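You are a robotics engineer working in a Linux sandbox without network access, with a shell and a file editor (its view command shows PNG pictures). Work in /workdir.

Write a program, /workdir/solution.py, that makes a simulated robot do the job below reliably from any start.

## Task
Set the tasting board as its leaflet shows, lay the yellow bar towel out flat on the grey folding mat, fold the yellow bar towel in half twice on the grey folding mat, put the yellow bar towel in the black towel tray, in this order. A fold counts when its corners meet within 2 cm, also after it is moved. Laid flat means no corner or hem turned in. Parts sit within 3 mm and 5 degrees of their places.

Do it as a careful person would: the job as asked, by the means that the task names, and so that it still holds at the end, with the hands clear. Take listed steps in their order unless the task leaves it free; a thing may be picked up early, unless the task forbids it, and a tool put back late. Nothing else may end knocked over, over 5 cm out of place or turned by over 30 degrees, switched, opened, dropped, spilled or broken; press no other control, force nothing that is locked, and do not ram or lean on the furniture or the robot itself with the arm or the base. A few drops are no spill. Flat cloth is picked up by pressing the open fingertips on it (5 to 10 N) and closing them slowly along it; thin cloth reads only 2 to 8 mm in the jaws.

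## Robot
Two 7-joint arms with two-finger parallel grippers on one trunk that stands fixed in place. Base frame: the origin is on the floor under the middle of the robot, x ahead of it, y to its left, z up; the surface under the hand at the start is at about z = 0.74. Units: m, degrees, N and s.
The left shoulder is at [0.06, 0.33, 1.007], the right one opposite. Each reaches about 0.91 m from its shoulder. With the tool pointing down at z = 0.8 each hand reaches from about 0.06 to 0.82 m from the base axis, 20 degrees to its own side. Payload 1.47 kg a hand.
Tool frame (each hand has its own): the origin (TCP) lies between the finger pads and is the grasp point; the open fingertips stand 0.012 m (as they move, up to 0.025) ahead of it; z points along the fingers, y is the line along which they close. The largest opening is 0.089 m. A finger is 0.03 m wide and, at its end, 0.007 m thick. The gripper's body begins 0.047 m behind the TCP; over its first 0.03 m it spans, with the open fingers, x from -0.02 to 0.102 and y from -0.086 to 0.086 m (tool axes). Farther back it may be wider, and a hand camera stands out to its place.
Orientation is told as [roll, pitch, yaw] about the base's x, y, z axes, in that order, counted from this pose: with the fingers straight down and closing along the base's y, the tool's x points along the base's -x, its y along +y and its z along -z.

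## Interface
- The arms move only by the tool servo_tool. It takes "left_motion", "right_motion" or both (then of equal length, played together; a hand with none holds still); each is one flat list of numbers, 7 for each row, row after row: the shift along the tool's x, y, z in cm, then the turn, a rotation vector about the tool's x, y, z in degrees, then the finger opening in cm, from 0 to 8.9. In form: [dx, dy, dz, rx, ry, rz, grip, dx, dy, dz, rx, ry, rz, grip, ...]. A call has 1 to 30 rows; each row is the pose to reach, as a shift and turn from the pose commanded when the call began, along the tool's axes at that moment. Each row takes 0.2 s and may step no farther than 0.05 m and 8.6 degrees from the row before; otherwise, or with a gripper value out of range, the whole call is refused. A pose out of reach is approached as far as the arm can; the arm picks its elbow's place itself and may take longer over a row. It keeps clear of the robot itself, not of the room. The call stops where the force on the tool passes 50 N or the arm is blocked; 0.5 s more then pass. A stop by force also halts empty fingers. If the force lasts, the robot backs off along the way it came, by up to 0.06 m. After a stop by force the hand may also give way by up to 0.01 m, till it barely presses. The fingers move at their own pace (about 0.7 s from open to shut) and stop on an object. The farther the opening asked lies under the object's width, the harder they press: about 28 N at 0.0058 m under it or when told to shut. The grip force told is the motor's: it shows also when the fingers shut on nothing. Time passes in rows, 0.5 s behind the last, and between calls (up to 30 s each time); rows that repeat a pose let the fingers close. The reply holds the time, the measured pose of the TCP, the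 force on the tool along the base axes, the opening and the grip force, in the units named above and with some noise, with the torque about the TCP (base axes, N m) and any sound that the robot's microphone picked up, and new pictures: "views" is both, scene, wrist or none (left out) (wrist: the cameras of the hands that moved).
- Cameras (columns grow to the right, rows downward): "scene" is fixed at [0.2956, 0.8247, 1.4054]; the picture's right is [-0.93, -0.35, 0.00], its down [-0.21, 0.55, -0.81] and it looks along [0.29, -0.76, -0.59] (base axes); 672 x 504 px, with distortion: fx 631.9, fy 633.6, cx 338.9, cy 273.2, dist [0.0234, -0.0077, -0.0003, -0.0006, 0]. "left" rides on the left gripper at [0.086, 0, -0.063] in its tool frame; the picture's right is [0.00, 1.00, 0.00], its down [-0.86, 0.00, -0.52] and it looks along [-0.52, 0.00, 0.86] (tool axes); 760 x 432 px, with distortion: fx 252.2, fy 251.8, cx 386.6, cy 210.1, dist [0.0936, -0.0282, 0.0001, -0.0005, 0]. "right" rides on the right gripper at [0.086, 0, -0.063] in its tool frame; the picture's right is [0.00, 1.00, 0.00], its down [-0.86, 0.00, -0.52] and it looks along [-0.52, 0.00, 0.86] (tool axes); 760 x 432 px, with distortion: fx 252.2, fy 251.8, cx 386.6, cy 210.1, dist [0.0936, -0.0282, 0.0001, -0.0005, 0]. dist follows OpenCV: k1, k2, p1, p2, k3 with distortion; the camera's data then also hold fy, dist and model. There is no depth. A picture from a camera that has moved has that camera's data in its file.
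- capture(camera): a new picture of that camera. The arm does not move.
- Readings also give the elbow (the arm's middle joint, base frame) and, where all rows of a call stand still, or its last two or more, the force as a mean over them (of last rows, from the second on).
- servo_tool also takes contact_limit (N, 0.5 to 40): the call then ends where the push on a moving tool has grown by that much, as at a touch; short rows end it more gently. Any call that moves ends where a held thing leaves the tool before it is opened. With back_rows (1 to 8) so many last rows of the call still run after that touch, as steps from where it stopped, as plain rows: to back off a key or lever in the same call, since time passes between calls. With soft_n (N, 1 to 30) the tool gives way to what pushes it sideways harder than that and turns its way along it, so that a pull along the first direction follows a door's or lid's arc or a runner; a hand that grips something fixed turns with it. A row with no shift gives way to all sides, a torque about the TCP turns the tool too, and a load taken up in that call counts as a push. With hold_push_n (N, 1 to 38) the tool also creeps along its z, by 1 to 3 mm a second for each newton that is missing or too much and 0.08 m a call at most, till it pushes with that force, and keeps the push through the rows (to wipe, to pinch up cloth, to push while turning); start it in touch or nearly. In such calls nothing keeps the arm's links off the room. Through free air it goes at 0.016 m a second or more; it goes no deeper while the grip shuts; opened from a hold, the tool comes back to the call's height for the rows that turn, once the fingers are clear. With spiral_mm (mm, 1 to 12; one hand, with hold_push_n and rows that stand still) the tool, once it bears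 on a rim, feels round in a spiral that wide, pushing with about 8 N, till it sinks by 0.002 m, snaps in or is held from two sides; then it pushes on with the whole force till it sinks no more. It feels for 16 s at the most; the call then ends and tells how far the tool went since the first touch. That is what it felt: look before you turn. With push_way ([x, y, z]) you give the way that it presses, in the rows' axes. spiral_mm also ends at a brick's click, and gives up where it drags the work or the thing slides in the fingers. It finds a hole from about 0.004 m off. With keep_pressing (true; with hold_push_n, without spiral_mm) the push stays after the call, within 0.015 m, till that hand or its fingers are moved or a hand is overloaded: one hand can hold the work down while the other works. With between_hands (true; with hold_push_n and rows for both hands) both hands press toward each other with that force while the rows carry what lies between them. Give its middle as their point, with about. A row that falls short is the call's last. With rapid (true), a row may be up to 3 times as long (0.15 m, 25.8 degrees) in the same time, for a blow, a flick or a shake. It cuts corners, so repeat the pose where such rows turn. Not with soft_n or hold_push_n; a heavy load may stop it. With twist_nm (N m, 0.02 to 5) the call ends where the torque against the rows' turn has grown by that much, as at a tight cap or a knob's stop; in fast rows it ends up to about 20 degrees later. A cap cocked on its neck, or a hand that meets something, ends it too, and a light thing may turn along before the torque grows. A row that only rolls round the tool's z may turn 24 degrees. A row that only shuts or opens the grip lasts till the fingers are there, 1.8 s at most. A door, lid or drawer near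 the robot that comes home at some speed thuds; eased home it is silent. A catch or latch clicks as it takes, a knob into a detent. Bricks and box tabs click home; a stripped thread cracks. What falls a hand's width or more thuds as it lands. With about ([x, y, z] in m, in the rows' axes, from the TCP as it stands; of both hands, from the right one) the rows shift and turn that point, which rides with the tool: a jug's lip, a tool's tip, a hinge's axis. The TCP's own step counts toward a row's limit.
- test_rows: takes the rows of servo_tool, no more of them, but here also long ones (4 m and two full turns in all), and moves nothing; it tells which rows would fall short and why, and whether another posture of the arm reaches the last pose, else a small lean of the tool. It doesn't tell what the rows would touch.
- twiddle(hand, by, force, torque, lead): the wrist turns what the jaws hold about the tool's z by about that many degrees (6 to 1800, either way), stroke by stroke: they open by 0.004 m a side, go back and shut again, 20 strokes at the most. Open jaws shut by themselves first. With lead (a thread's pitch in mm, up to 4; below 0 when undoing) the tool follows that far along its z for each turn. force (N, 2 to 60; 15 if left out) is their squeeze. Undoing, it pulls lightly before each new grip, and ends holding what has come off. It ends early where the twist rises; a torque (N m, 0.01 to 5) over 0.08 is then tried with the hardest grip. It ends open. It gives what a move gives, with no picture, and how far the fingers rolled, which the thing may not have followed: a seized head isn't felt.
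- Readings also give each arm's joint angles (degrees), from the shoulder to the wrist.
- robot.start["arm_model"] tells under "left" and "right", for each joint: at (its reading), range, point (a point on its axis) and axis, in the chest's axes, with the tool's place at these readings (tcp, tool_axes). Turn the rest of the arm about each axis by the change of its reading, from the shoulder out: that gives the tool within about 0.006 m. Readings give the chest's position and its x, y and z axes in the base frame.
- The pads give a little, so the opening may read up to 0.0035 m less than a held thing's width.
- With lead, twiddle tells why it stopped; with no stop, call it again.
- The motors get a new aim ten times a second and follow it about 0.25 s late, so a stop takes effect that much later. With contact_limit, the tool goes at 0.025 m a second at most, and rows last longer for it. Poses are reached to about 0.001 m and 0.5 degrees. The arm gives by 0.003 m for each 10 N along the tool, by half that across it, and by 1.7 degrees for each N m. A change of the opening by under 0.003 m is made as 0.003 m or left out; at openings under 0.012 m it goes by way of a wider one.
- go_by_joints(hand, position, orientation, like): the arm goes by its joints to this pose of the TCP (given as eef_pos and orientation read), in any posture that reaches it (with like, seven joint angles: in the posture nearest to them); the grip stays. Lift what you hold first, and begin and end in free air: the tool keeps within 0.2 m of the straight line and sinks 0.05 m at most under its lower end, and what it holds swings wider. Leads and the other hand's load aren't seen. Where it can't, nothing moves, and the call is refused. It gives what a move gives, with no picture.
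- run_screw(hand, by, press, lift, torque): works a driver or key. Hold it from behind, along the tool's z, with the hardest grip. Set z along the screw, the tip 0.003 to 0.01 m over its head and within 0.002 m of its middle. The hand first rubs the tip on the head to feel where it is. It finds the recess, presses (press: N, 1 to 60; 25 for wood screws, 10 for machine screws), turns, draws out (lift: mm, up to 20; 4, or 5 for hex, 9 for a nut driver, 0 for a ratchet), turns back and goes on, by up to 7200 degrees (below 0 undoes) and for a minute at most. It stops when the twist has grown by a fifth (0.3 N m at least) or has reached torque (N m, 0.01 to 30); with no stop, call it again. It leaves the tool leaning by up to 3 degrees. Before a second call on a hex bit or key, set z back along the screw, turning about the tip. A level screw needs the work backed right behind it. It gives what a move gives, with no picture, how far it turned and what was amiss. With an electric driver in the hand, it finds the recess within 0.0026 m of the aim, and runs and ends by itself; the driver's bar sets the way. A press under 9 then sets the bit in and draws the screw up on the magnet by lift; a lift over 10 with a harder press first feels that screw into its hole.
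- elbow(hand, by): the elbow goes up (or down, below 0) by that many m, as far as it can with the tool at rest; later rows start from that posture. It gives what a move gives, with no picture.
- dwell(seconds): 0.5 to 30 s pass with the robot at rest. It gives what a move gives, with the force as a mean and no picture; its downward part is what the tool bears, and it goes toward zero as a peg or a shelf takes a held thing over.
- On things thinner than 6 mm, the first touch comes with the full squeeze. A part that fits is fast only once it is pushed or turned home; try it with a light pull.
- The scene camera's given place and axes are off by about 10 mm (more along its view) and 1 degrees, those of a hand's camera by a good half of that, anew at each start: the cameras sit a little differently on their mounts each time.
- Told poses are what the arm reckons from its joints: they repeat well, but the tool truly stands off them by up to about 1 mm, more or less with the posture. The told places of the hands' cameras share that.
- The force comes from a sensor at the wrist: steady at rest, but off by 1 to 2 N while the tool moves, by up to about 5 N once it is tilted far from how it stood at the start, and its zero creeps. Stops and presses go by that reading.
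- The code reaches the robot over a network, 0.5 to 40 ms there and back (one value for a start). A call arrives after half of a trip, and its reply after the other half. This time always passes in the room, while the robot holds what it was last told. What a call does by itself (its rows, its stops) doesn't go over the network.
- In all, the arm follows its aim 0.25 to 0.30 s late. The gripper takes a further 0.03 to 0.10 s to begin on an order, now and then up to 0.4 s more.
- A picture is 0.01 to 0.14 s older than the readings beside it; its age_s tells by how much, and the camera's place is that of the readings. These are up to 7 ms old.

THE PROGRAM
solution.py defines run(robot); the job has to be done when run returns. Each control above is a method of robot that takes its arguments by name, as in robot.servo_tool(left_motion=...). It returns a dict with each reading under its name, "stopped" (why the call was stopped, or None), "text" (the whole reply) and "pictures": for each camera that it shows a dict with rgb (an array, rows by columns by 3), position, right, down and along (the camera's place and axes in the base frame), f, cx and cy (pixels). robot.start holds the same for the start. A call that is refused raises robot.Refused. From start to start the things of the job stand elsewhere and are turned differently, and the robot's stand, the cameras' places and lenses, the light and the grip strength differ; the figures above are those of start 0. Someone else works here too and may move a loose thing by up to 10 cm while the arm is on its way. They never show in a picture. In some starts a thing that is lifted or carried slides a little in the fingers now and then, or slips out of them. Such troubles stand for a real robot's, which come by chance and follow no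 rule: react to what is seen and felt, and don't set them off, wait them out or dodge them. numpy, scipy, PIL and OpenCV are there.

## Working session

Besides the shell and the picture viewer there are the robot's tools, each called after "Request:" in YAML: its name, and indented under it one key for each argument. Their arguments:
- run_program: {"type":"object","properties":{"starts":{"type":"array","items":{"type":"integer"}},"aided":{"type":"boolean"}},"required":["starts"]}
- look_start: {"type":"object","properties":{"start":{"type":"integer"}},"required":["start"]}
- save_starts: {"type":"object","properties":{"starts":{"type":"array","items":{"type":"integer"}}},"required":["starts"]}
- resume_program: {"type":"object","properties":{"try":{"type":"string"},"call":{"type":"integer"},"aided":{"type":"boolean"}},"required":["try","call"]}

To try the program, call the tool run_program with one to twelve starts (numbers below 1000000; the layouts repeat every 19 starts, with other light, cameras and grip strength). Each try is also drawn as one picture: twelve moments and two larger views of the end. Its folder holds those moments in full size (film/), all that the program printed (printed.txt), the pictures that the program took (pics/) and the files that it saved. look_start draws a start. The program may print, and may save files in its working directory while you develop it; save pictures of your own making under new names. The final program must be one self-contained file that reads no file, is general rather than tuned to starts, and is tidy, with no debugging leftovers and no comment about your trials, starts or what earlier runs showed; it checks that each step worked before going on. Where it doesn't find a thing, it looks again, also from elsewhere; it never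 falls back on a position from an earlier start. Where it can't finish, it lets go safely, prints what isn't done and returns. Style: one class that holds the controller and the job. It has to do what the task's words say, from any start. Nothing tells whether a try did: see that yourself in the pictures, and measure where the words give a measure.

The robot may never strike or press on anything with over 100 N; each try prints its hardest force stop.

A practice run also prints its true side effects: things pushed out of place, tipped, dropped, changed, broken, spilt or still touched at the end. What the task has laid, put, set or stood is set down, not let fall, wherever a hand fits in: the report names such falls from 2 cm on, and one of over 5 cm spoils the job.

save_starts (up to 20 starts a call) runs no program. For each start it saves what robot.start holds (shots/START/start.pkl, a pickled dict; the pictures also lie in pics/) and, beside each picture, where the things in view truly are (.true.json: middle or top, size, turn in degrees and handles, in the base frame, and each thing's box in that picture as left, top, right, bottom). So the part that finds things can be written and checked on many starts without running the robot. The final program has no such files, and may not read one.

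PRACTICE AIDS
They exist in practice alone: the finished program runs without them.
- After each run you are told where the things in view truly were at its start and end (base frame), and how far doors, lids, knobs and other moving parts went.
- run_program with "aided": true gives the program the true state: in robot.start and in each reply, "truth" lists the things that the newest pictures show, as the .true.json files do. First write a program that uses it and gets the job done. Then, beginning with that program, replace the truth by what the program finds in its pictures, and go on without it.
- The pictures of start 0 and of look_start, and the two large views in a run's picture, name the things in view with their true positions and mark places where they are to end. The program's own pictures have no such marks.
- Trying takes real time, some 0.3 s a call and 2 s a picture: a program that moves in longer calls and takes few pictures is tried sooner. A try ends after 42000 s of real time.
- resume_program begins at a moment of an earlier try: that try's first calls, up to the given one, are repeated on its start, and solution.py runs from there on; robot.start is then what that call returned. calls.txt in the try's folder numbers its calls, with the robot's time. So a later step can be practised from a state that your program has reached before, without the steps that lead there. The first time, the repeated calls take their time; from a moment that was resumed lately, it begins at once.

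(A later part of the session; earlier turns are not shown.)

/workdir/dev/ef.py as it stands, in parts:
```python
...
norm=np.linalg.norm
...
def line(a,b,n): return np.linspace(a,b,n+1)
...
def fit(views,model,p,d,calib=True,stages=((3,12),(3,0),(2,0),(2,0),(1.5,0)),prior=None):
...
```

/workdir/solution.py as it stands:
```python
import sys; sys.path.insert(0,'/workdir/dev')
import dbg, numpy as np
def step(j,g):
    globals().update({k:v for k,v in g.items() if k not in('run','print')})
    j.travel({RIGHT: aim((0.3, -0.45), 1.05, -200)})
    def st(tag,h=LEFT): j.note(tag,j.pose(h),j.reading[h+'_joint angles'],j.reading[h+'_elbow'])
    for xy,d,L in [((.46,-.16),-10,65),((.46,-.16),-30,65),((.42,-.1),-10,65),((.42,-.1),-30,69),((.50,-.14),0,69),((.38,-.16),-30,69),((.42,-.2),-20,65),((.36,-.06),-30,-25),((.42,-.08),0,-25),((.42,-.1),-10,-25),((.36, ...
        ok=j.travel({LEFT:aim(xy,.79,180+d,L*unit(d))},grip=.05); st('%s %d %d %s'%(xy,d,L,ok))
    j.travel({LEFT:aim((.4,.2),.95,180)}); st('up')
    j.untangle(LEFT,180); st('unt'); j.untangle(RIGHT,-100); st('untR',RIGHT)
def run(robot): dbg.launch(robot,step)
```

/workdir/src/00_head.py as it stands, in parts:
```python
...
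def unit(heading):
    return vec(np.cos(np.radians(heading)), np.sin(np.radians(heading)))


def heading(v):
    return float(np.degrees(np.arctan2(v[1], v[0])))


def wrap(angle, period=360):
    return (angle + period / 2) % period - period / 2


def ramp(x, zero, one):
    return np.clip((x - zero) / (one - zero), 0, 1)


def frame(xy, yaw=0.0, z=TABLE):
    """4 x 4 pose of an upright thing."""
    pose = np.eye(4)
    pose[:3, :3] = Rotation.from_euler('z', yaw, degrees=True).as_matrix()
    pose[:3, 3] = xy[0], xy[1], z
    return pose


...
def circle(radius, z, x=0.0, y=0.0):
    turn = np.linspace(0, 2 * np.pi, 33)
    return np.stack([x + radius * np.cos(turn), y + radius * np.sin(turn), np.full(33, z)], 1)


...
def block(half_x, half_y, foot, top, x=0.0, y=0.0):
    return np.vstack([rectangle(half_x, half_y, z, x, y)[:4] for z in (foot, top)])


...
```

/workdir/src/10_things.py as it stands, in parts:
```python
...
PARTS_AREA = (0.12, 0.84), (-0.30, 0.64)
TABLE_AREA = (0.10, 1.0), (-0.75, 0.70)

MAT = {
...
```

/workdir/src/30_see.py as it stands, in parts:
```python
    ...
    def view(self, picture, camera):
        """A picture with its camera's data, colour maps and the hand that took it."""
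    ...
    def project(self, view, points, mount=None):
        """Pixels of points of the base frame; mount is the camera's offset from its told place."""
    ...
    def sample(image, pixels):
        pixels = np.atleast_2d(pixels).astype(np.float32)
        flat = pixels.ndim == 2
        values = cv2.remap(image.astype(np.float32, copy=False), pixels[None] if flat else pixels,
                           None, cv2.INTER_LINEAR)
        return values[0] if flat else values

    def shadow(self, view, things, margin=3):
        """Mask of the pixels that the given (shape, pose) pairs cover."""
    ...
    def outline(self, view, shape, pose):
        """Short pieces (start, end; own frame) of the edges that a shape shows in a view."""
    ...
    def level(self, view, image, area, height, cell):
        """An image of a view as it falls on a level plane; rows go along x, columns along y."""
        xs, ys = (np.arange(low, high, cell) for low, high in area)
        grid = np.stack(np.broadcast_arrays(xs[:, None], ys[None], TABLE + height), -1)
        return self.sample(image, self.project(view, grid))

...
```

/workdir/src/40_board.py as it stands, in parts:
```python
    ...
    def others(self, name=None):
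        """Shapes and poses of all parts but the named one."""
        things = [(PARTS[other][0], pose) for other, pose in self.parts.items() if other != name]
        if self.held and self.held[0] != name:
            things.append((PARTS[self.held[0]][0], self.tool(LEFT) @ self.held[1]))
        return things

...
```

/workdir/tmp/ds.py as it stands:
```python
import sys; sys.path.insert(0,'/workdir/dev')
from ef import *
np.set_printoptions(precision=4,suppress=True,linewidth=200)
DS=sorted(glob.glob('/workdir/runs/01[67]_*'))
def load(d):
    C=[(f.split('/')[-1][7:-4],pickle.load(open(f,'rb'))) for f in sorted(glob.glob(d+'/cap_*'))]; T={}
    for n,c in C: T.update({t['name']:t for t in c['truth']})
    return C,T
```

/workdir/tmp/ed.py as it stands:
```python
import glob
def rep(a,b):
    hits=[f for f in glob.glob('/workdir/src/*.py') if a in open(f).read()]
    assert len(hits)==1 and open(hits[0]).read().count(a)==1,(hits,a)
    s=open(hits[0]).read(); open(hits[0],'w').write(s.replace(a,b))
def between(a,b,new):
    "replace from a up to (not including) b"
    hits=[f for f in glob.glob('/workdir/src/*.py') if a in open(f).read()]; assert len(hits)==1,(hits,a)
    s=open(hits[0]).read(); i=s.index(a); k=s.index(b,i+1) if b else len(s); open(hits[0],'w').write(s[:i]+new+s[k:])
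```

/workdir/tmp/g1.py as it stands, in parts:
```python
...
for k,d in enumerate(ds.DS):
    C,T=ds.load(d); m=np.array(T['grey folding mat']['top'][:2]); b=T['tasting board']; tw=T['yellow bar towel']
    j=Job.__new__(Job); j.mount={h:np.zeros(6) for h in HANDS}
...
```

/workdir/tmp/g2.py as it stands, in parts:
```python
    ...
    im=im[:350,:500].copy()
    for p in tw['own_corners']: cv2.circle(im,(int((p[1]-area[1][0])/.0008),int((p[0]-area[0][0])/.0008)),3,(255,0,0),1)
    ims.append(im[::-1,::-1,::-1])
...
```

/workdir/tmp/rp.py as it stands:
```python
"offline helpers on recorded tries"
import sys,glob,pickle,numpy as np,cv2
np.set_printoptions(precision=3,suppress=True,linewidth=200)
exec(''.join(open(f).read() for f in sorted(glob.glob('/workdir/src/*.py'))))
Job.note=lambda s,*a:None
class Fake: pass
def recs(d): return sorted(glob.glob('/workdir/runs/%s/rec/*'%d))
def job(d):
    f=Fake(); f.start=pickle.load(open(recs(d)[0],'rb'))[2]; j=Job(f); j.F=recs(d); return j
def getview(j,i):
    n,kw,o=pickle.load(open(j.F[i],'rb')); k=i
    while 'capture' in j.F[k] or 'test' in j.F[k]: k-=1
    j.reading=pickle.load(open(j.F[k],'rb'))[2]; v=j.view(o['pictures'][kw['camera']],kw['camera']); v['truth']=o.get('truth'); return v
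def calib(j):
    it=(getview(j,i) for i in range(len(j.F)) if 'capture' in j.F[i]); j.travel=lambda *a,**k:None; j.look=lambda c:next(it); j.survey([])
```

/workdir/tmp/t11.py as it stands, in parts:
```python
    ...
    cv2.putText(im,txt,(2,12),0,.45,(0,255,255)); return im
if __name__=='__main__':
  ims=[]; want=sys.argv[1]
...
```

View /workdir/tmp/a.png

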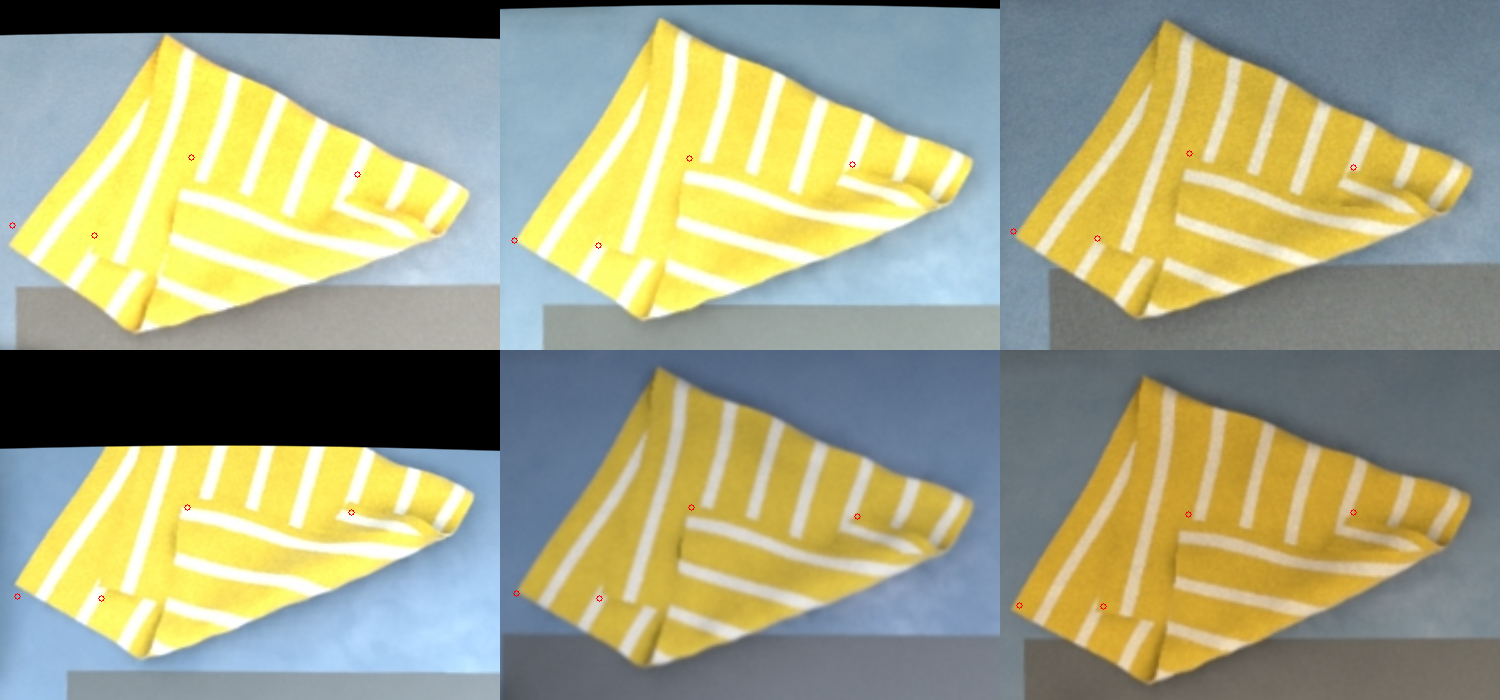

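```bash
cd /workdir && for r in 012 013 014; do echo == $r; sed -n '/^def run/,$p' runs/${r}_start83/solution.py; grep -v '^   [lr] t' runs/${r}_start83/log.txt | cut -c1-200 | head -50; done; ls -l --time-style=full-iso runs/011_start*/log.txt runs/011_start7/solution.py runs/011_start7/cap_00* | cut -c30-
```

```text
== 012
def run(robot):
    k=runno()-12; mx,my=.37,-.15
    b=B(robot)
    C=b.tw('right','flat')[:,:2]
    depth=[.02,.028,.035][k%3]; w=depth*100+1.2
    ya={L:45,Rr:-225}
    b.move({L:[P(C[0],.92,45)],Rr:[P(C[3],.92,-225)]})
    b.scoop(L,C[0],-45,45,depth,w); b.tw(name='pA'); b.scoop(Rr,C[3],45,-225,depth,w); C1=b.tw(name='pD')[:,:2]
    src={h:b.pose(h) for h in SH}; o=depth*.707*.8; dst={L:C1[1]+V(-o,-o),Rr:C1[2]+V(-o,o)}
    top=.095
    ws=[{h:P(src[h][:2]+(dst[h]-src[h][:2])*u,.768+z,src[h][3]+SG[h]*90*u) for h in SH} for u,z in((.06,.03),(.35,top*.9),(.5,top),(.65,top*.9),(.93,.03),(1,.005))]
    b.move(way(*ws),step=.02); b.tw(name='laid')
    smooth(b,{L:45,Rr:-45})
    C=over(b,V(mx,my),'fold1')[:,:2]
    R2=(C[2]+C[3])/2; L2=(C[0]+C[1])/2; u=(L2-R2)/norm(L2-R2); nrm=V(-u[1],u[0]); 
    p=R2+nrm*.06
    y=b.yawcam(Rr,p,head(u),0)
    b.go(Rr,P(p,.92,y)); b.scoop(Rr,p,head(u),y,depth,w+.5,f=7,thick=.0015); C1=b.tw(name='pinched')[:,:2]
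    s0=b.pose(Rr)[:2]; d0=(C1[0]+C1[1])/2+nrm*.06-u*depth*.8; top=.145
    b.go(Rr,*[P(s0+(d0-s0)*v,.768+z,y) for v,z in((.05,.03),(.35,top*.9),(.5,top),(.65,top*.9),(.93,.04),(1,.012))],step=.02); b.tw(name='laid')
    smooth(b,{Rr:head(u)},spots=(.008,depth*.7),lift=.003)
    C=over(b,V(mx,my),'fold2')[:,:2]
TOWEL flat [[0.254, 0.052, 0.748], [0.519, 0.045, 0.747], [0.521, -0.363, 0.741], [0.252, -0.363, 0.741]] top 0.748 open 0.99 sides [0.265 0.408 0.269 0.415] {}
torque [0.0, -0.02, -0.01]
TOWEL pA [[0.268, 0.039, 0.75], [0.519, 0.045, 0.747], [0.522, -0.363, 0.741], [0.25, -0.36, 0.741]] top 0.752 open 0.98 sides [0.251 0.408 0.272 0.4  ] {}
torque [0.02, 0.06, 0.01]
TOWEL pD [[0.269, 0.039, 0.75], [0.519, 0.041, 0.747], [0.519, -0.369, 0.741], [0.262, -0.347, 0.745]] top 0.751 open 0.98 sides [0.25  0.41  0.258 0.386] {}
TOWEL laid [[0.509, 0.03, 0.752], [0.519, 0.037, 0.748], [0.528, -0.37, 0.741], [0.512, -0.353, 0.744]] top 0.759 open 0.51 sides [0.013 0.407 0.024 0.383] {}
TOWEL fold1 [[0.518, 0.045, 0.75], [0.521, 0.038, 0.748], [0.528, -0.371, 0.741], [0.521, -0.362, 0.754]] top 0.758 open 0.51 sides [0.008 0.409 0.017 0.407] {}
torque [0.03, 0.03, 0.0]
TOWEL pinched [[0.517, 0.045, 0.75], [0.52, 0.038, 0.748], [0.525, -0.368, 0.741], [0.512, -0.361, 0.748]] top 0.759 open 0.5 sides [0.008 0.406 0.016 0.406] {}
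TOWEL laid [[0.516, 0.048, 0.75], [0.519, 0.04, 0.748], [0.507, -0.105, 0.762], [0.498, -0.002, 0.762]] top 0.776 open 0.3 sides [0.009 0.146 0.103 0.054] {}
TOWEL fold2 [[0.515, 0.047, 0.747], [0.52, 0.04, 0.746], [0.504, -0.103, 0.747], [0.519, 0.047, 0.747]] top 0.771 open 0.3 sides [0.009 0.144 0.151 0.004] {}
== 013
def run(robot):
    k=runno()-12; mx,my=.37,-.15
    b=B(robot)
    C=b.tw('right','flat')[:,:2]
    depth=[.02,.028,.035][k%3]; w=depth*100+1.2
    ya={L:45,Rr:-225}
    b.move({L:[P(C[0],.92,45)],Rr:[P(C[3],.92,-225)]})
    b.scoop(L,C[0],-45,45,depth,w); b.tw(name='pA'); b.scoop(Rr,C[3],45,-225,depth,w); C1=b.tw(name='pD')[:,:2]
    src={h:b.pose(h) for h in SH}; o=depth*.707*.8; dst={L:C1[1]+V(-o,-o),Rr:C1[2]+V(-o,o)}
    top=.095
    ws=[{h:P(src[h][:2]+(dst[h]-src[h][:2])*u,.768+z,src[h][3]+SG[h]*90*u) for h in SH} for u,z in((.06,.03),(.35,top*.9),(.5,top),(.65,top*.9),(.93,.03),(1,.005))]
    b.move(way(*ws),step=.02); b.tw(name='laid')
    smooth(b,{L:45,Rr:-45})
    C=over(b,V(mx,my),'fold1')[:,:2]
    R2=(C[2]+C[3])/2; L2=(C[0]+C[1])/2; u=(L2-R2)/norm(L2-R2); nrm=V(-u[1],u[0]); 
    p=R2+nrm*.06
    y=b.yawcam(Rr,p,head(u),0)
    b.go(Rr,P(p,.92,y)); b.scoop(Rr,p,head(u),y,depth,w+.5,f=7,thick=.0015); C1=b.tw(name='pinched')[:,:2]
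    s0=b.pose(Rr)[:2]; d0=(C1[0]+C1[1])/2+nrm*.06-u*depth*.8; top=.145
    b.go(Rr,*[P(s0+(d0-s0)*v,.768+z,y) for v,z in((.05,.03),(.35,top*.9),(.5,top),(.65,top*.9),(.93,.04),(1,.012))],step=.02); b.tw(name='laid')
    smooth(b,{Rr:head(u)},spots=(.008,depth*.7),lift=.003)
    C=over(b,V(mx,my),'fold2')[:,:2]
TOWEL flat [[0.254, 0.052, 0.748], [0.519, 0.045, 0.747], [0.521, -0.363, 0.741], [0.252, -0.363, 0.741]] top 0.748 open 0.99 sides [0.265 0.408 0.269 0.415] {}
torque [0.02, -0.04, -0.01]
TOWEL pA [[0.274, 0.033, 0.748], [0.518, 0.045, 0.747], [0.521, -0.363, 0.741], [0.251, -0.361, 0.741]] top 0.749 open 0.98 sides [0.244 0.408 0.27  0.395] {}
torque [0.02, 0.03, 0.0]
TOWEL pD [[0.274, 0.032, 0.748], [0.517, 0.044, 0.747], [0.522, -0.365, 0.741], [0.269, -0.342, 0.746]] top 0.755 open 0.97 sides [0.243 0.409 0.254 0.374] {}
TOWEL laid [[0.409, 0.028, 0.743], [0.504, 0.037, 0.747], [0.557, -0.365, 0.741], [0.425, -0.345, 0.826]] top 0.836 open 0.68 sides [0.096 0.406 0.158 0.382] {}
TOWEL fold1 [[0.409, 0.028, 0.743], [0.504, 0.037, 0.747], [0.557, -0.365, 0.741], [0.426, -0.354, 0.751]] top 0.763 open 0.72 sides [0.096 0.406 0.132 0.382] {}
torque [0.03, 0.04, 0.0]
TOWEL pinched [[0.408, 0.027, 0.743], [0.503, 0.037, 0.747], [0.544, -0.369, 0.741], [0.422, -0.338, 0.756]] top 0.773 open 0.68 sides [0.096 0.408 0.127 0.365] {}
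TOWEL laid [[0.407, 0.03, 0.743], [0.504, 0.038, 0.747], [0.473, -0.053, 0.759], [0.39, 0.005, 0.766]] top 0.79 open 0.33 sides [0.097 0.097 0.101 0.038] {}
TOWEL fold2 [[0.408, 0.03, 0.743], [0.504, 0.038, 0.747], [0.47, -0.056, 0.752], [0.39, 0.043, 0.741]] top 0.775 open 0.35 sides [0.096 0.1   0.128 0.022] {}
== 014
def run(robot):
    b=B(robot)
    C=b.tw('right','flat')[:,:2]
    b.go(Rr,P(C[3],.92,-225))
    staged(b,Rr,C[3],45,-225,.035,4.6,5,1,'anch')
    C=b.tw('right','flat')[:,:2]
    staged(b,Rr,C[2],135,-135,.035,4.6,5,0,'sym')
    C=b.tw('right','flat')[:,:2]
    staged(b,Rr,(C[2]+C[3])/2,90,-180,.035,4.6,5,1,'edge')
TOWEL flat [[0.254, 0.052, 0.748], [0.519, 0.045, 0.747], [0.521, -0.363, 0.741], [0.252, -0.363, 0.741]] top 0.748 open 0.99 sides [0.265 0.408 0.269 0.415] {}
TOWEL anch4.6 [[0.254, 0.052, 0.748], [0.519, 0.045, 0.747], [0.521, -0.363, 0.741], [0.252, -0.362, 0.741]] top 0.748 open 0.99 sides [0.265 0.408 0.269 0.414] {}
TOWEL anch3 [[0.252, 0.05, 0.748], [0.517, 0.044, 0.747], [0.524, -0.364, 0.741], [0.257, -0.359, 0.741]] top 0.75 open 1.0 sides [0.265 0.408 0.267 0.409] {}
TOWEL anch2 [[0.252, 0.05, 0.748], [0.517, 0.043, 0.747], [0.523, -0.365, 0.741], [0.264, -0.351, 0.741]] top 0.752 open 1.0 sides [0.265 0.408 0.259 0.401] {}
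TOWEL anch1.3 [[0.252, 0.05, 0.748], [0.517, 0.043, 0.747], [0.523, -0.366, 0.741], [0.266, -0.343, 0.741]] top 0.752 open 1.0 sides [0.265 0.409 0.258 0.393] {}
TOWEL anch0 [[0.252, 0.049, 0.748], [0.516, 0.042, 0.747], [0.522, -0.367, 0.741], [0.274, -0.336, 0.743]] top 0.753 open 0.99 sides [0.264 0.409 0.25  0.386] {}
TOWEL anchup [[0.252, 0.049, 0.748], [0.516, 0.042, 0.747], [0.521, -0.367, 0.741], [0.274, -0.335, 0.782]] top 0.791 open 0.99 sides [0.264 0.409 0.252 0.386] {}
TOWEL flat [[0.252, 0.049, 0.748], [0.516, 0.042, 0.747], [0.521, -0.367, 0.741], [0.259, -0.351, 0.741]] top 0.753 open 1.0 sides [0.264 0.409 0.262 0.4  ] {}
TOWEL sym4.6 [[0.252, 0.049, 0.748], [0.516, 0.042, 0.747], [0.522, -0.367, 0.741], [0.259, -0.351, 0.741]] top 0.753 open 1.0 sides [0.264 0.409 0.263 0.4  ] {}
TOWEL sym3 [[0.254, 0.044, 0.748], [0.517, 0.039, 0.747], [0.524, -0.367, 0.741], [0.262, -0.356, 0.741]] top 0.752 open 0.99 sides [0.263 0.406 0.262 0.4  ] {}
TOWEL sym2 [[0.256, 0.038, 0.748], [0.52, 0.034, 0.747], [0.52, -0.364, 0.741], [0.266, -0.363, 0.741]] top 0.752 open 0.99 sides [0.264 0.398 0.254 0.401] {}
TOWEL sym1.3 [[0.259, 0.033, 0.748], [0.522, 0.031, 0.747], [0.518, -0.362, 0.741], [0.27, -0.368, 0.741]] top 0.752 open 1.0 sides [0.263 0.393 0.248 0.401] {}
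TOWEL sym0 [[0.262, 0.027, 0.748], [0.525, 0.026, 0.747], [0.515, -0.357, 0.741], [0.275, -0.374, 0.741]] top 0.752 open 0.98 sides [0.263 0.383 0.241 0.401] {}
TOWEL symup [[0.263, 0.025, 0.748], [0.527, 0.023, 0.747], [0.514, -0.358, 0.779], [0.276, -0.376, 0.741]] top 0.79 open 0.98 sides [0.264 0.383 0.242 0.401] {}
TOWEL flat [[0.263, 0.025, 0.748], [0.527, 0.023, 0.747], [0.536, -0.379, 0.741], [0.276, -0.376, 0.741]] top 0.752 open 0.99 sides [0.264 0.402 0.26  0.401] {}
TOWEL edge4.6 [[0.263, 0.025, 0.748], [0.527, 0.023, 0.747], [0.536, -0.379, 0.741], [0.276, -0.376, 0.741]] top 0.752 open 0.99 sides [0.264 0.402 0.26  0.401] {}
TOWEL edge3 [[0.263, 0.025, 0.748], [0.527, 0.023, 0.747], [0.535, -0.38, 0.741], [0.278, -0.377, 0.741]] top 0.752 open 0.98 sides [0.264 0.403 0.257 0.402] {}
TOWEL edge2 [[0.264, 0.025, 0.748], [0.527, 0.023, 0.747], [0.533, -0.382, 0.741], [0.278, -0.378, 0.741]] top 0.755 open 0.97 sides [0.263 0.405 0.255 0.403] {}
TOWEL edge1.3 [[0.264, 0.025, 0.748], [0.527, 0.023, 0.747], [0.531, -0.383, 0.741], [0.279, -0.379, 0.741]] top 0.755 open 0.96 sides [0.263 0.406 0.252 0.404] {}
TOWEL edge0 [[0.264, 0.025, 0.748], [0.527, 0.023, 0.747], [0.527, -0.382, 0.741], [0.281, -0.38, 0.741]] top 0.755 open 0.95 sides [0.263 0.405 0.246 0.405] {}
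TOWEL edgeup [[0.263, 0.025, 0.748], [0.527, 0.023, 0.747], [0.509, -0.379, 0.741], [0.293, -0.383, 0.741]] top 0.793 open 0.93 sides [0.264 0.402 0.216 0.409] {}
380 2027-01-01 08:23:52.076361986 +0000 runs/011_start102/log.txt
250 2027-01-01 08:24:16.610161794 +0000 runs/011_start26/log.txt
662 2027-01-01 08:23:35.402194986 +0000 runs/011_start45/log.txt
619 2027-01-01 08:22:58.402193426 +0000 runs/011_start64/log.txt
211 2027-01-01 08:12:18.091341959 +0000 runs/011_start7/cap_00_scene.pkl
040 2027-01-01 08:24:26.590197145 +0000 runs/011_start7/log.txt
841 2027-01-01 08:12:16.585761972 +0000 runs/011_start7/solution.py
564 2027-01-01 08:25:07.315322701 +0000 runs/011_start83/log.txt
```

```bash
cd /workdir/tmp && cat > g3.py <<'E'
from rp import *
import ds
j=Job.__new__(Job); j.mount={h:np.zeros(6) for h in HANDS}
for k,d in enumerate(ds.DS):
    C,T=ds.load(d); tw=T['yellow bar towel']; m=np.array(T['grey folding mat']['top'][:2])
    for cam,c in (('right',[c for n,c in C if n=='SR'][2]),('left',[c for n,c in C if n=='SL'][0])):
        j.reading=c['state']; v=j.view(c,cam)
        def col(p,r):
            px=j.project(v,[(p[0]+a,p[1]+b,.745) for a in np.linspace(-r,r,15) for b in np.linspace(-r,r,15)]); q=j.sample(v['image'],px); return q[q.sum(1)>0]
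        t=col(np.array(tw['centre'])+(-.02,0,0),.05); s=col(m+(0.02,-.31),.025); g=col(m+(0,0.05),.03); b=col(m+(.2,-.22),.02)
        if len(t)<20: continue
        r=t[:,2]/t[:,0]; y=np.median(t[r<np.percentile(r,50)],0); w=np.median(t[r>np.percentile(r,90)],0)
        hs=lambda c: cv2.cvtColor(np.float32(c)[None,None]/255,cv2.COLOR_RGB2HSV)[0,0]
        f=lambda c:'%3d %3d %3d'%tuple(c)
        if cam=='right' or k<6: print(k,cam[0],'yel',f(y),'h%.0f s%.2f'%tuple(hs(y)[:2]),'| wh',f(w),'| mat',f(np.median(g,0)),'| tab',f(np.median(b,0)) if len(b) else '','| shirt',(f(np.median(s,0))+' h%.0f s%.2f'%tuple(hs(np.median(s,0))[:2])+' h95 %.0f'%np.percentile([hs(x)[0] for x in s],95)) if len(s) else '')
E
python g3.py
```

```text
0 r yel 254 226  86 h50 s0.66 | wh 254 254 242 | mat 163 163 157 | tab 175 198 219 | shirt 254 217 165 h35 s0.35 h95 40
1 r yel 229 198  76 h48 s0.67 | wh 239 234 219 | mat 148 151 155 | tab 150 172 200 | shirt 241 179 140 h23 s0.42 h95 25
2 r yel 254 251  98 h59 s0.61 | wh 254 254 250 | mat 182 181 174 | tab 186 209 229 | shirt 254 220 164 h37 s0.35 h95 43
3 r yel 190 160  54 h47 s0.72 | wh 202 194 171 | mat 118 119 116 | tab 114 131 146 | shirt 205 140  99 h23 s0.52 h95 24
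4 r yel 248 219  85 h49 s0.66 | wh 253 253 242 | mat 145 154 160 | tab 148 177 207 | shirt 253 186 139 h25 s0.45 h95 26
5 r yel 254 240  92 h55 s0.64 | wh 254 254 248 | mat 176 187 183 | tab 178 214 237 | shirt 254 221 165 h38 s0.35 h95 43
6 r yel 253 230  98 h51 s0.61 | wh 254 254 239 | mat 162 165 163 | tab 162 188 211 | shirt 254 206 156 h31 s0.38 h95 34
7 r yel 222 188  63 h47 s0.72 | wh 236 228 199 | mat 136 140 136 | tab 139 161 177 | shirt 250 162 110 h22 s0.56 h95 24
8 r yel 253 236  96 h53 s0.62 | wh 144 176 204 | mat 173 188 198 | tab 174 213 251 | shirt 254 225 179 h37 s0.30 h95 42
9 r yel 199 171  60 h48 s0.70 | wh 212 207 187 | mat 111 115 115 | tab 115 135 154 | shirt 219 140  94 h22 s0.57 h95 23
10 r yel 249 209  71 h47 s0.71 | wh 136 155 165 | mat 149 150 146 | tab 160 181 197 | shirt 254 175 120 h25 s0.53 h95 26
11 r yel 218 172  54 h43 s0.75 | wh 231 210 177 | mat 140 133 125 | tab 138 149 160 | shirt 247 152 101 h21 s0.59 h95 22
12 r yel 239 197  66 h46 s0.72 | wh 254 244 214 | mat 148 147 144 | tab 155 174 193 | shirt 254 174 121 h24 s0.52 h95 26
13 r yel 202 174  67 h48 s0.67 | wh 216 211 200 | mat 124 131 141 | tab 134 158 191 | shirt 239 163 124 h20 s0.48 h95 21
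14 r yel 224 189  67 h47 s0.70 | wh 237 230 212 | mat 143 146 150 | tab 145 169 196 | shirt 254 175 130 h22 s0.49 h95 23
15 r yel 189 165  61 h49 s0.67 | wh 205 204 191 | mat 115 123 133 | tab 123 149 181 | shirt 221 143 104 h20 s0.53 h95 20
16 r yel 200 157  46 h43 s0.77 | wh 216 194 158 | mat 135 129 118 | tab 122 134 141 | shirt 241 144  91 h21 s0.62 h95 22
17 r yel 244 215  89 h49 s0.64 | wh 250 242 225 | mat 165 166 168 | tab 169 192 216 | shirt 246 199 157 h28 s0.36 h95 31
18 r yel 202 173  63 h47 s0.69 | wh 213 209 193 | mat 118 124 130 | tab 117 141 168 | shirt 229 142  97 h20 s0.57 h95 21
```

```bash
cd /workdir/tmp && python - <<'E'
s=open('/workdir/src/10_things.py').read()
s=s.replace("TABLE_AREA = (0.10, 1.0), (-0.75, 0.70)\n","")
s+='''
# The towel's stripes run along its long side.
LENGTH, BREADTH, PITCH = 0.41, 0.27, 0.0394
TOWEL_AREA, CELL = ((0.1, 1.0), (-0.7, 0.6)), 0.002
# What lies around a corner of the towel: the map, its mean values that count as wrong and as right,
# and a line given by its ends, along and across the stripes from the end of the outermost one.
CORNER = [('stripe', 0.4, 0.9, (0.004, 0), (0.03, 0)),
          ('stripe', 0.1, 0.6, (0.03, 0), (0.055, 0)),
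          ('stripe', 0.3, 0.8, (0.007, PITCH), (0.04, PITCH)),
          ('stripe', 0.5, 0.1, (0, PITCH / 2), (0.05, PITCH / 2)),
          ('stripe', 0.6, 0.15, (0.002, -0.011), (0.04, -0.011)),
          ('stripe', 0.6, 0.1, (-0.003, 0), (-0.009, 0)),
          ('stripe', 0.6, 0.2, (-0.008, PITCH), (-0.02, PITCH)),
          ('stripe', 0.8, 0.45, (0.002, -PITCH), (0.045, -PITCH)),
          ('cloth', 0.4, 0.8, (0.004, -0.009), (0.05, -0.009)),
          ('cloth', 0.6, 0.9, (0.01, 0.06), (0.05, 0.06))]
'''
open('/workdir/src/10_things.py','w').write(s)
open('/workdir/src/50_cloth.py','w').write('''
    # ------------------------------------------------------------------ seeing the towel

    def chart(self, view, height=0.003):
        """The towel as a view shows it, seen from above: maps of cloth, stripe and what is shown, and its outline."""
        def blur(image, size):
            return cv2.GaussianBlur(image.astype(np.float32), (0, 0), size / CELL)

        things = self.others() + [({'solids': [block(0.13, 0.055, 0, 0.024)]}, self.board)]
        shown = self.level(view, view['free'] & ~self.shadow(view, things, 0), TOWEL_AREA, height, CELL) > 0.99
        red, green, blue = cv2.split(self.level(view, view['rgb'], TOWEL_AREA, height, CELL))
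        yellow = ramp(blur((green - blue) / (red + green + 20), 0.001), 0.08, 0.24) * (red > 0.9 * green) * shown
        core = ndimage.binary_opening(yellow > 0.9, iterations=2)
        near = blur(core, 0.008)
        light = np.minimum(*(colour * near / (blur(colour * core, 0.008) + 1e-3) for colour in (red, green)))
        stripe = ramp(light, 0.8, 0.96) * (1 - yellow) * (near > 0.03) * shown
        labels, count = ndimage.label(ndimage.binary_closing(yellow + stripe > 0.5, iterations=2))
        sizes = ndimage.sum(core, labels, range(1, count + 1)) * CELL ** 2
        if not count or sizes.max() < 0.002:
            return None
        cloth = ndimage.binary_fill_holes(labels == sizes.argmax() + 1)
        rim = cloth & ~ndimage.binary_erosion(cloth)
        return {'cloth': cloth, 'stripe': stripe * cloth, 'shown': shown, 'area': cloth.sum() * CELL ** 2,
                'rim': self.places(rim), 'middle': self.places(cloth).mean(0),
                'whole': ndimage.binary_erosion(shown, iterations=3)[rim].mean() > 0.97}

    @staticmethod
    def places(mask):
        return np.argwhere(mask) * CELL + np.array(TOWEL_AREA)[:, 0]

    def read(self, chart, layer, points):
        return self.sample(chart[layer], ((points - np.array(TOWEL_AREA)[:, 0]) / CELL)[..., ::-1])

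    def corners(self, chart):
        """The towel's own corners that lie open, told from folds by how the stripes end; the surest first.

        Each has its tip, the headings of its long and short hem, and a score.
        """
        def mean(layer, *ends):
            return self.read(chart, layer, places[:, None] + np.linspace(*ends, 7) @ axes).mean(1)

        chart = {**chart, 'cloth': chart['cloth'].astype(np.float32), 'stripe': chart['stripe'].astype(np.float32)}
        ends = cv2.cornerMinEigenVal(cv2.GaussianBlur(chart['stripe'], (0, 0), 1), 5)
        places, fits = self.places(ends > 0.15 * ends.max())[:30000], []
        for turn, side in itertools.product(range(0, 360, 4), (90, -90)):
            axes = np.array([unit(turn), unit(turn + side)])
            score = np.prod([ramp(mean(layer, *line), wrong, right) for layer, wrong, right, *line in CORNER], 0)
            beyond = mean('cloth', (-0.01, 0), (-0.01, 0.04)), mean('cloth', (0.005, -0.032), (0.05, -0.032))
            score *= 1 - 0.7 * abs(beyond[0] - beyond[1])
            fits += [(score[i], places[i], turn, turn + side, min(beyond[0][i], beyond[1][i]) > 0.5)
                     for i in np.flatnonzero(score > 0.12)]
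        corners = []
        while fits:
            score, place, long, short, on_top = max(fits, key=lambda fit: fit[0])
            tip = place - 0.0145 * unit(short)
            alike = [fit for fit in fits if norm(fit[1] - place) < 0.01 and abs(wrap(fit[2] - long)) < 30 and fit[0] > 0.8 * score]
            turn = np.mean([wrap(fit[2] - long) for fit in alike])
            tip = np.mean([fit[1] for fit in alike], 0) - 0.0145 * unit(short + turn)
            if not on_top:
                tip = self.tip(chart, tip, long + turn + wrap(short - long) / 2, 0.025)
            corners.append({'tip': tip, 'long': long + turn, 'short': short + turn, 'score': score, 'on top': on_top})
            fits = [fit for fit in fits if norm(fit[1] - place) > 0.03]
        return corners

    @staticmethod
    def tip(chart, near, inward, radius):
        """The point of the outline near a place that stands out farthest against a heading."""
        rim = chart['rim'][norm(chart['rim'] - near, axis=1) < radius]
        if not len(rim):
            return near
        depth = rim @ unit(inward)
        return rim[depth < depth.min() + 0.002].mean(0) - 0.002 * unit(inward)
''')
E
cat > g4.py <<'E'
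from rp import *
import ds,time
j=Job.__new__(Job); j.mount={h:np.zeros(6) for h in HANDS}; j.parts={}; j.held=None
def draw(j,v,ch,cs,true=None,size=.5,label=''):
    m=ch['middle']; area=((m[0]-size/2,m[0]+size/2),(m[1]-size/2,m[1]+size/2)); cell=size/300
    im=j.level(v,v['rgb'],area,0.003,cell).astype(np.uint8)[:300,:300].copy()
    px=lambda p:(int((p[1]-area[1][0])/cell),int((p[0]-area[0][0])/cell))
    for p in ch['rim']: cv2.circle(im,px(p),0,(0,120,0),1)
    if true is not None:
        for p in true: cv2.circle(im,px(p),3,(0,0,255),1)
    for c in cs:
        cv2.line(im,px(c['tip']),px(c['tip']+.05*unit(c['long'])),(255,0,0),1); cv2.line(im,px(c['tip']),px(c['tip']+.025*unit(c['short'])),(255,0,255),1)
    im=im[::-1,::-1,::-1].copy()
    for c in cs: q=px(c['tip']); cv2.putText(im,'%d'%(c['score']*99),(299-q[0],295-q[1]),0,.45,(0,0,0),1)
    cv2.putText(im,label,(4,14),0,.45,(0,0,255),1)
    return im
def sheet(ims,cols=5):
    ims=ims+[ims[0]*0]*(-len(ims)%cols); cv2.imwrite('a.png',np.vstack([np.hstack(ims[i:i+cols]) for i in range(0,len(ims),cols)]))
if __name__=='__main__':
  ims=[]
  for k,d in enumerate(ds.DS):
    C,T=ds.load(d); tw=T['yellow bar towel']; b=T['tasting board']; j.board=frame(b['centre'],b['yaw'])
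    c=[c for n,c in C if n=='SR'][2]; j.reading=c['state']; v=j.view(c,'right')
    t=time.time(); ch=j.chart(v); t1=time.time(); cs=j.corners(ch)
    ims.append(draw(j,v,ch,cs,tw['own_corners'],.42,'%d %s'%(k,ch['whole'])))
  print(t1-t,time.time()-t1); sheet(ims)
E
python g4.py
```

```text
0.056261539459228516 0.3025233745574951
```

View /workdir/tmp/a.png

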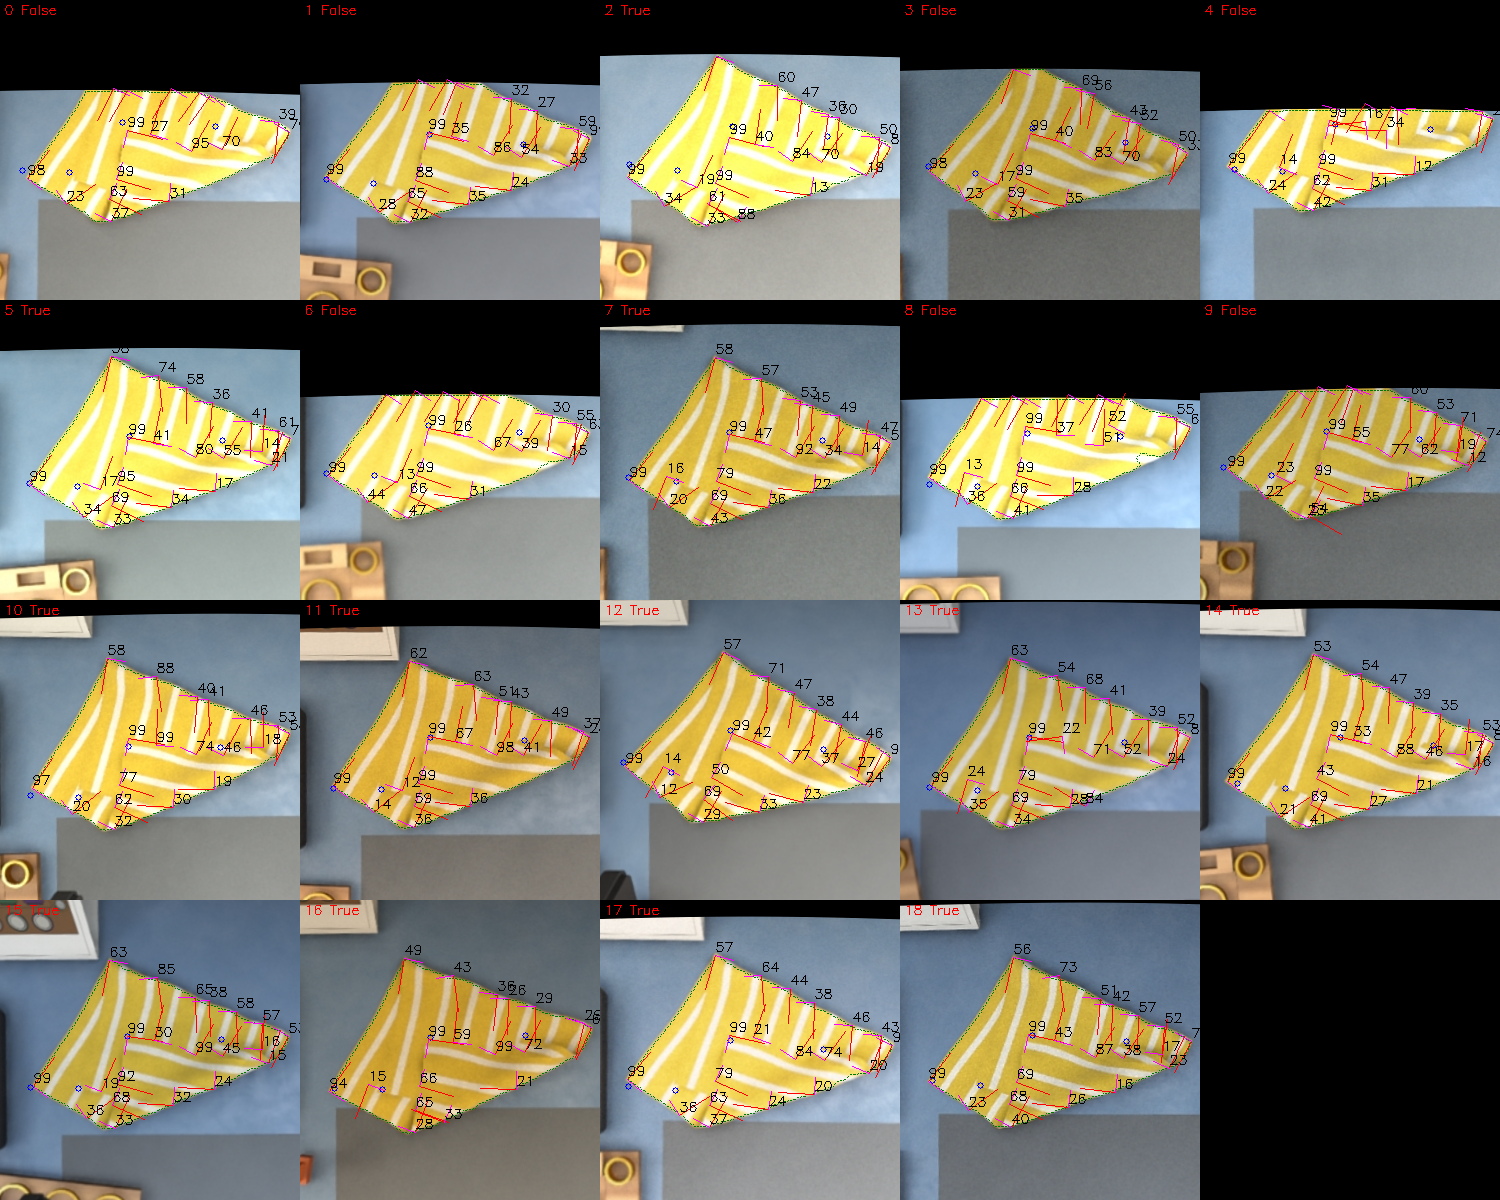

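```bash
cd /workdir/tmp && python - <<'E'
from ed import *
between("# What lies around a corner of the towel",None,'''# What lies around a corner of the towel: a map, its mean that counts as wrong and as right, and the lines
# whose greatest mean counts: from, to, and how far across the stripes, all from the end of the outermost stripe.
CORNER = [('stripe', 0.4, 0.9, 0.004, 0.03, [0]),
          ('stripe', 0.2, 0.7, 0.03, 0.06, [-0.003, 0.003]),
          ('stripe', 0.3, 0.8, 0.007, 0.045, [PITCH - 0.002, PITCH + 0.002]),
          ('stripe', -0.8, 0.6, 0.01, 0.03, 2 * PITCH + vec(-0.005, 0, 0.005)),
          ('stripe', 0.5, 0.1, 0, 0.05, PITCH / 2 + vec(-0.004, 0.004)),
          ('stripe', 0.6, 0.15, 0.002, 0.04, [-0.011]),
          ('stripe', 0.6, 0.1, -0.009, -0.003, [0]),
          ('stripe', 0.6, 0.2, -0.02, -0.008, [PITCH]),
          ('stripe', 0.85, 0.5, 0.005, 0.05, np.arange(-0.052, -0.025, 0.004)),
          ('cloth', 0.4, 0.8, 0.004, 0.05, [-0.009]),
          ('cloth', 0.6, 0.9, 0.01, 0.07, [0.06])]
''')
rep('''        def mean(layer, *ends):
            return self.read(chart, layer, places[:, None] + np.linspace(*ends, 7) @ axes).mean(1)
''','''        def mean(layer, start, end, offsets):
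            return np.max([self.read(chart, layer, places[:, None] + np.linspace((start, v), (end, v), 7) @ axes).mean(1)
                           for v in offsets], 0)
''')
rep("beyond = mean('cloth', (-0.01, 0), (-0.01, 0.04)), mean('cloth', (0.005, -0.032), (0.05, -0.032))","beyond = mean('cloth', -0.016, -0.008, [0, 0.02]), mean('cloth', 0.005, 0.05, [-0.032])")
E
python g4.py
```

```text
0.056529998779296875 0.555837869644165
```

View /workdir/tmp/a.png

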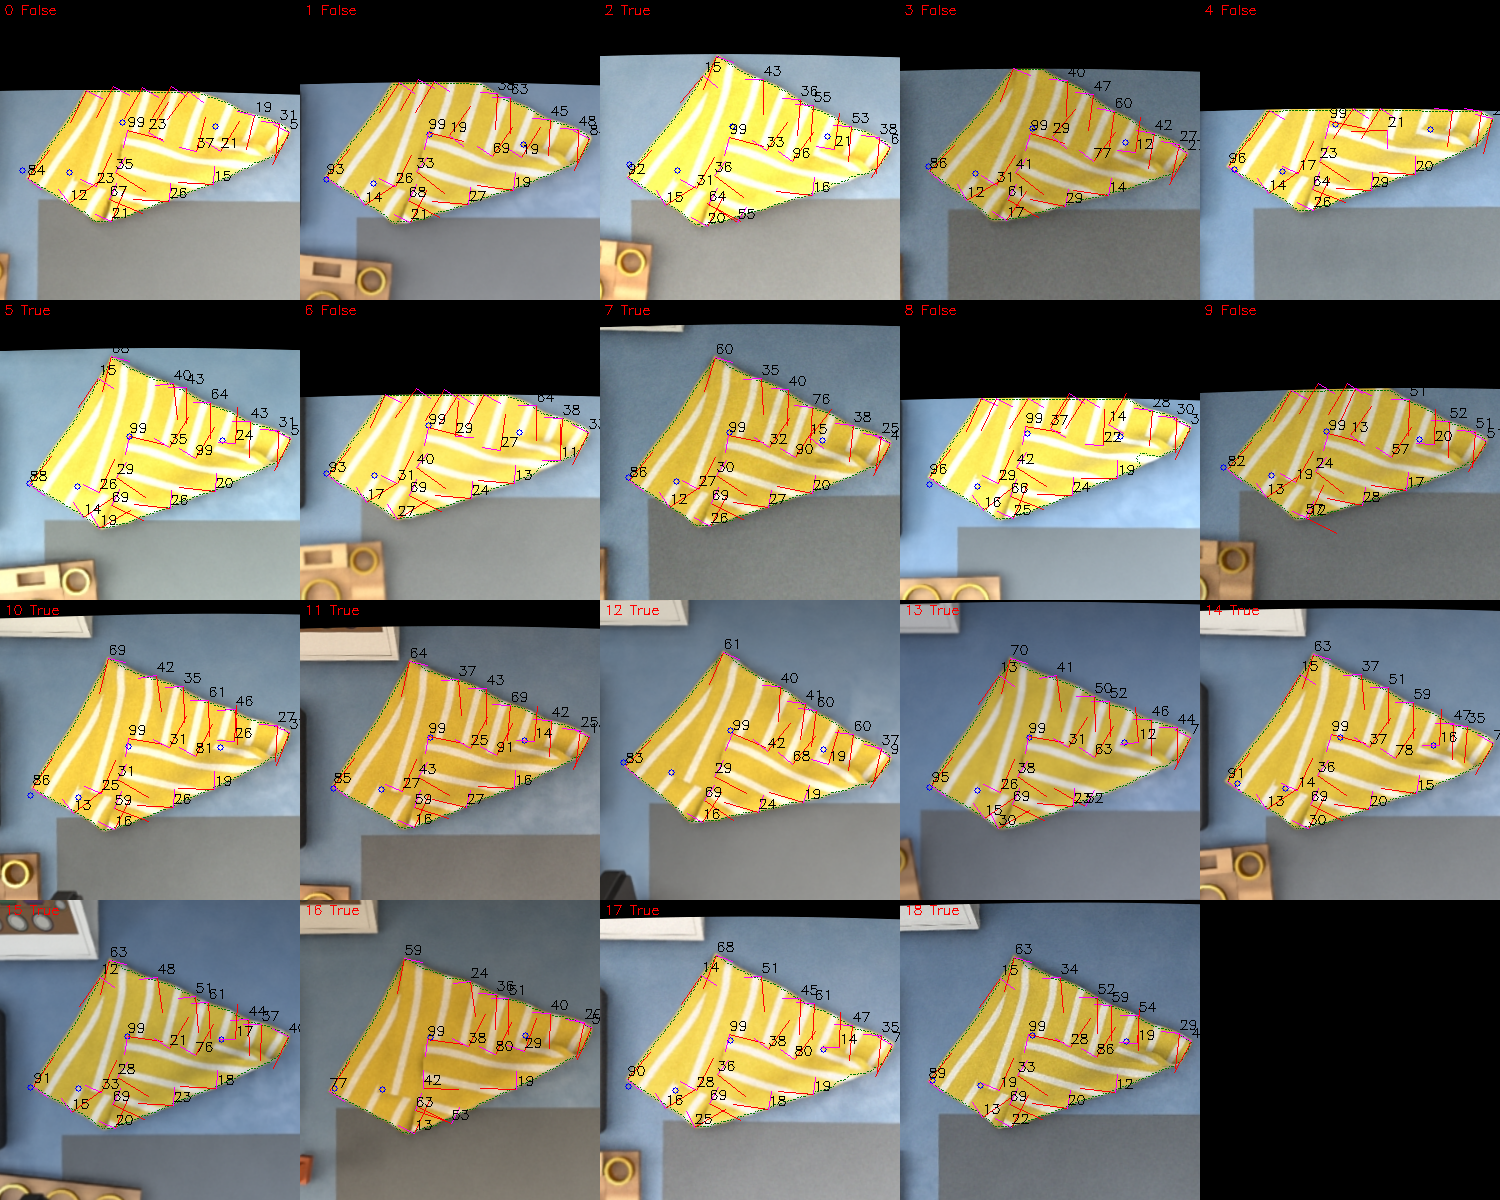

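```bash
cd /workdir/tmp && python - <<'E'
from ed import *
between("        def mean(layer, start, end, offsets):","    @staticmethod\n    def tip(",'''        def mean(layer, start, end, offsets):
            return np.max([self.read(chart, layer, ends[:, None] + np.linspace((start, v), (end, v), 7) @ axes).mean(1)
                           for v in offsets], 0)

        stripe = cv2.GaussianBlur(chart['stripe'], (0, 0), 1.5)
        slope = (cv2.Sobel(stripe, -1, 0, 1) + 1j * cv2.Sobel(stripe, -1, 1, 0)) ** 2
        grain = np.degrees(np.angle(-ndimage.gaussian_filter(slope, 4)))[stripe > 0.7] / 2
        longs = np.tile(np.r_[grain, grain + 180], 2)
        shorts = longs + np.repeat((90, -90), len(longs) // 2)
        axes = np.stack([unit(longs).T, unit(shorts).T], 1)
        ends = np.tile(self.places(stripe > 0.7), (4, 1)) - 0.022 * axes[:, 0]
        if not len(ends):
            return []
        scores = np.prod([ramp(mean(layer, *lines), wrong, right) for layer, wrong, right, *lines in CORNER], 0)
        beyond = mean('cloth', -0.016, -0.008, [0, 0.02]), mean('cloth', 0.005, 0.05, [-0.032])
        scores *= 1 - 0.7 * abs(beyond[0] - beyond[1])
        corners = []
        while scores.max() > 0.2:
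            i = scores.argmax()
            near = norm(ends - ends[i], axis=1) < 0.03
            tip = ends[near & (scores > 0.8 * scores[i]) & ((axes * axes[i]).sum((1, 2)) > 1.8)].mean(0) - 0.0145 * axes[i, 1]
            on_top = min(beyond[0][i], beyond[1][i]) > 0.5
            corners.append({'tip': tip if on_top else self.tip(chart, tip, (longs[i] + shorts[i]) / 2, 0.025),
                            'long': longs[i], 'short': shorts[i], 'score': scores[i], 'on top': on_top})
            scores[near] = 0
        return corners

''')
rep("('stripe', 0.85, 0.5, 0.005, 0.05,","('stripe', 0.8, 0.45, 0.005, 0.05,")
rep("'stripe': stripe * cloth,","'stripe': np.float32(stripe * cloth),")
E
python g4.py
```

```text
0.05512070655822754 0.07654786109924316
```

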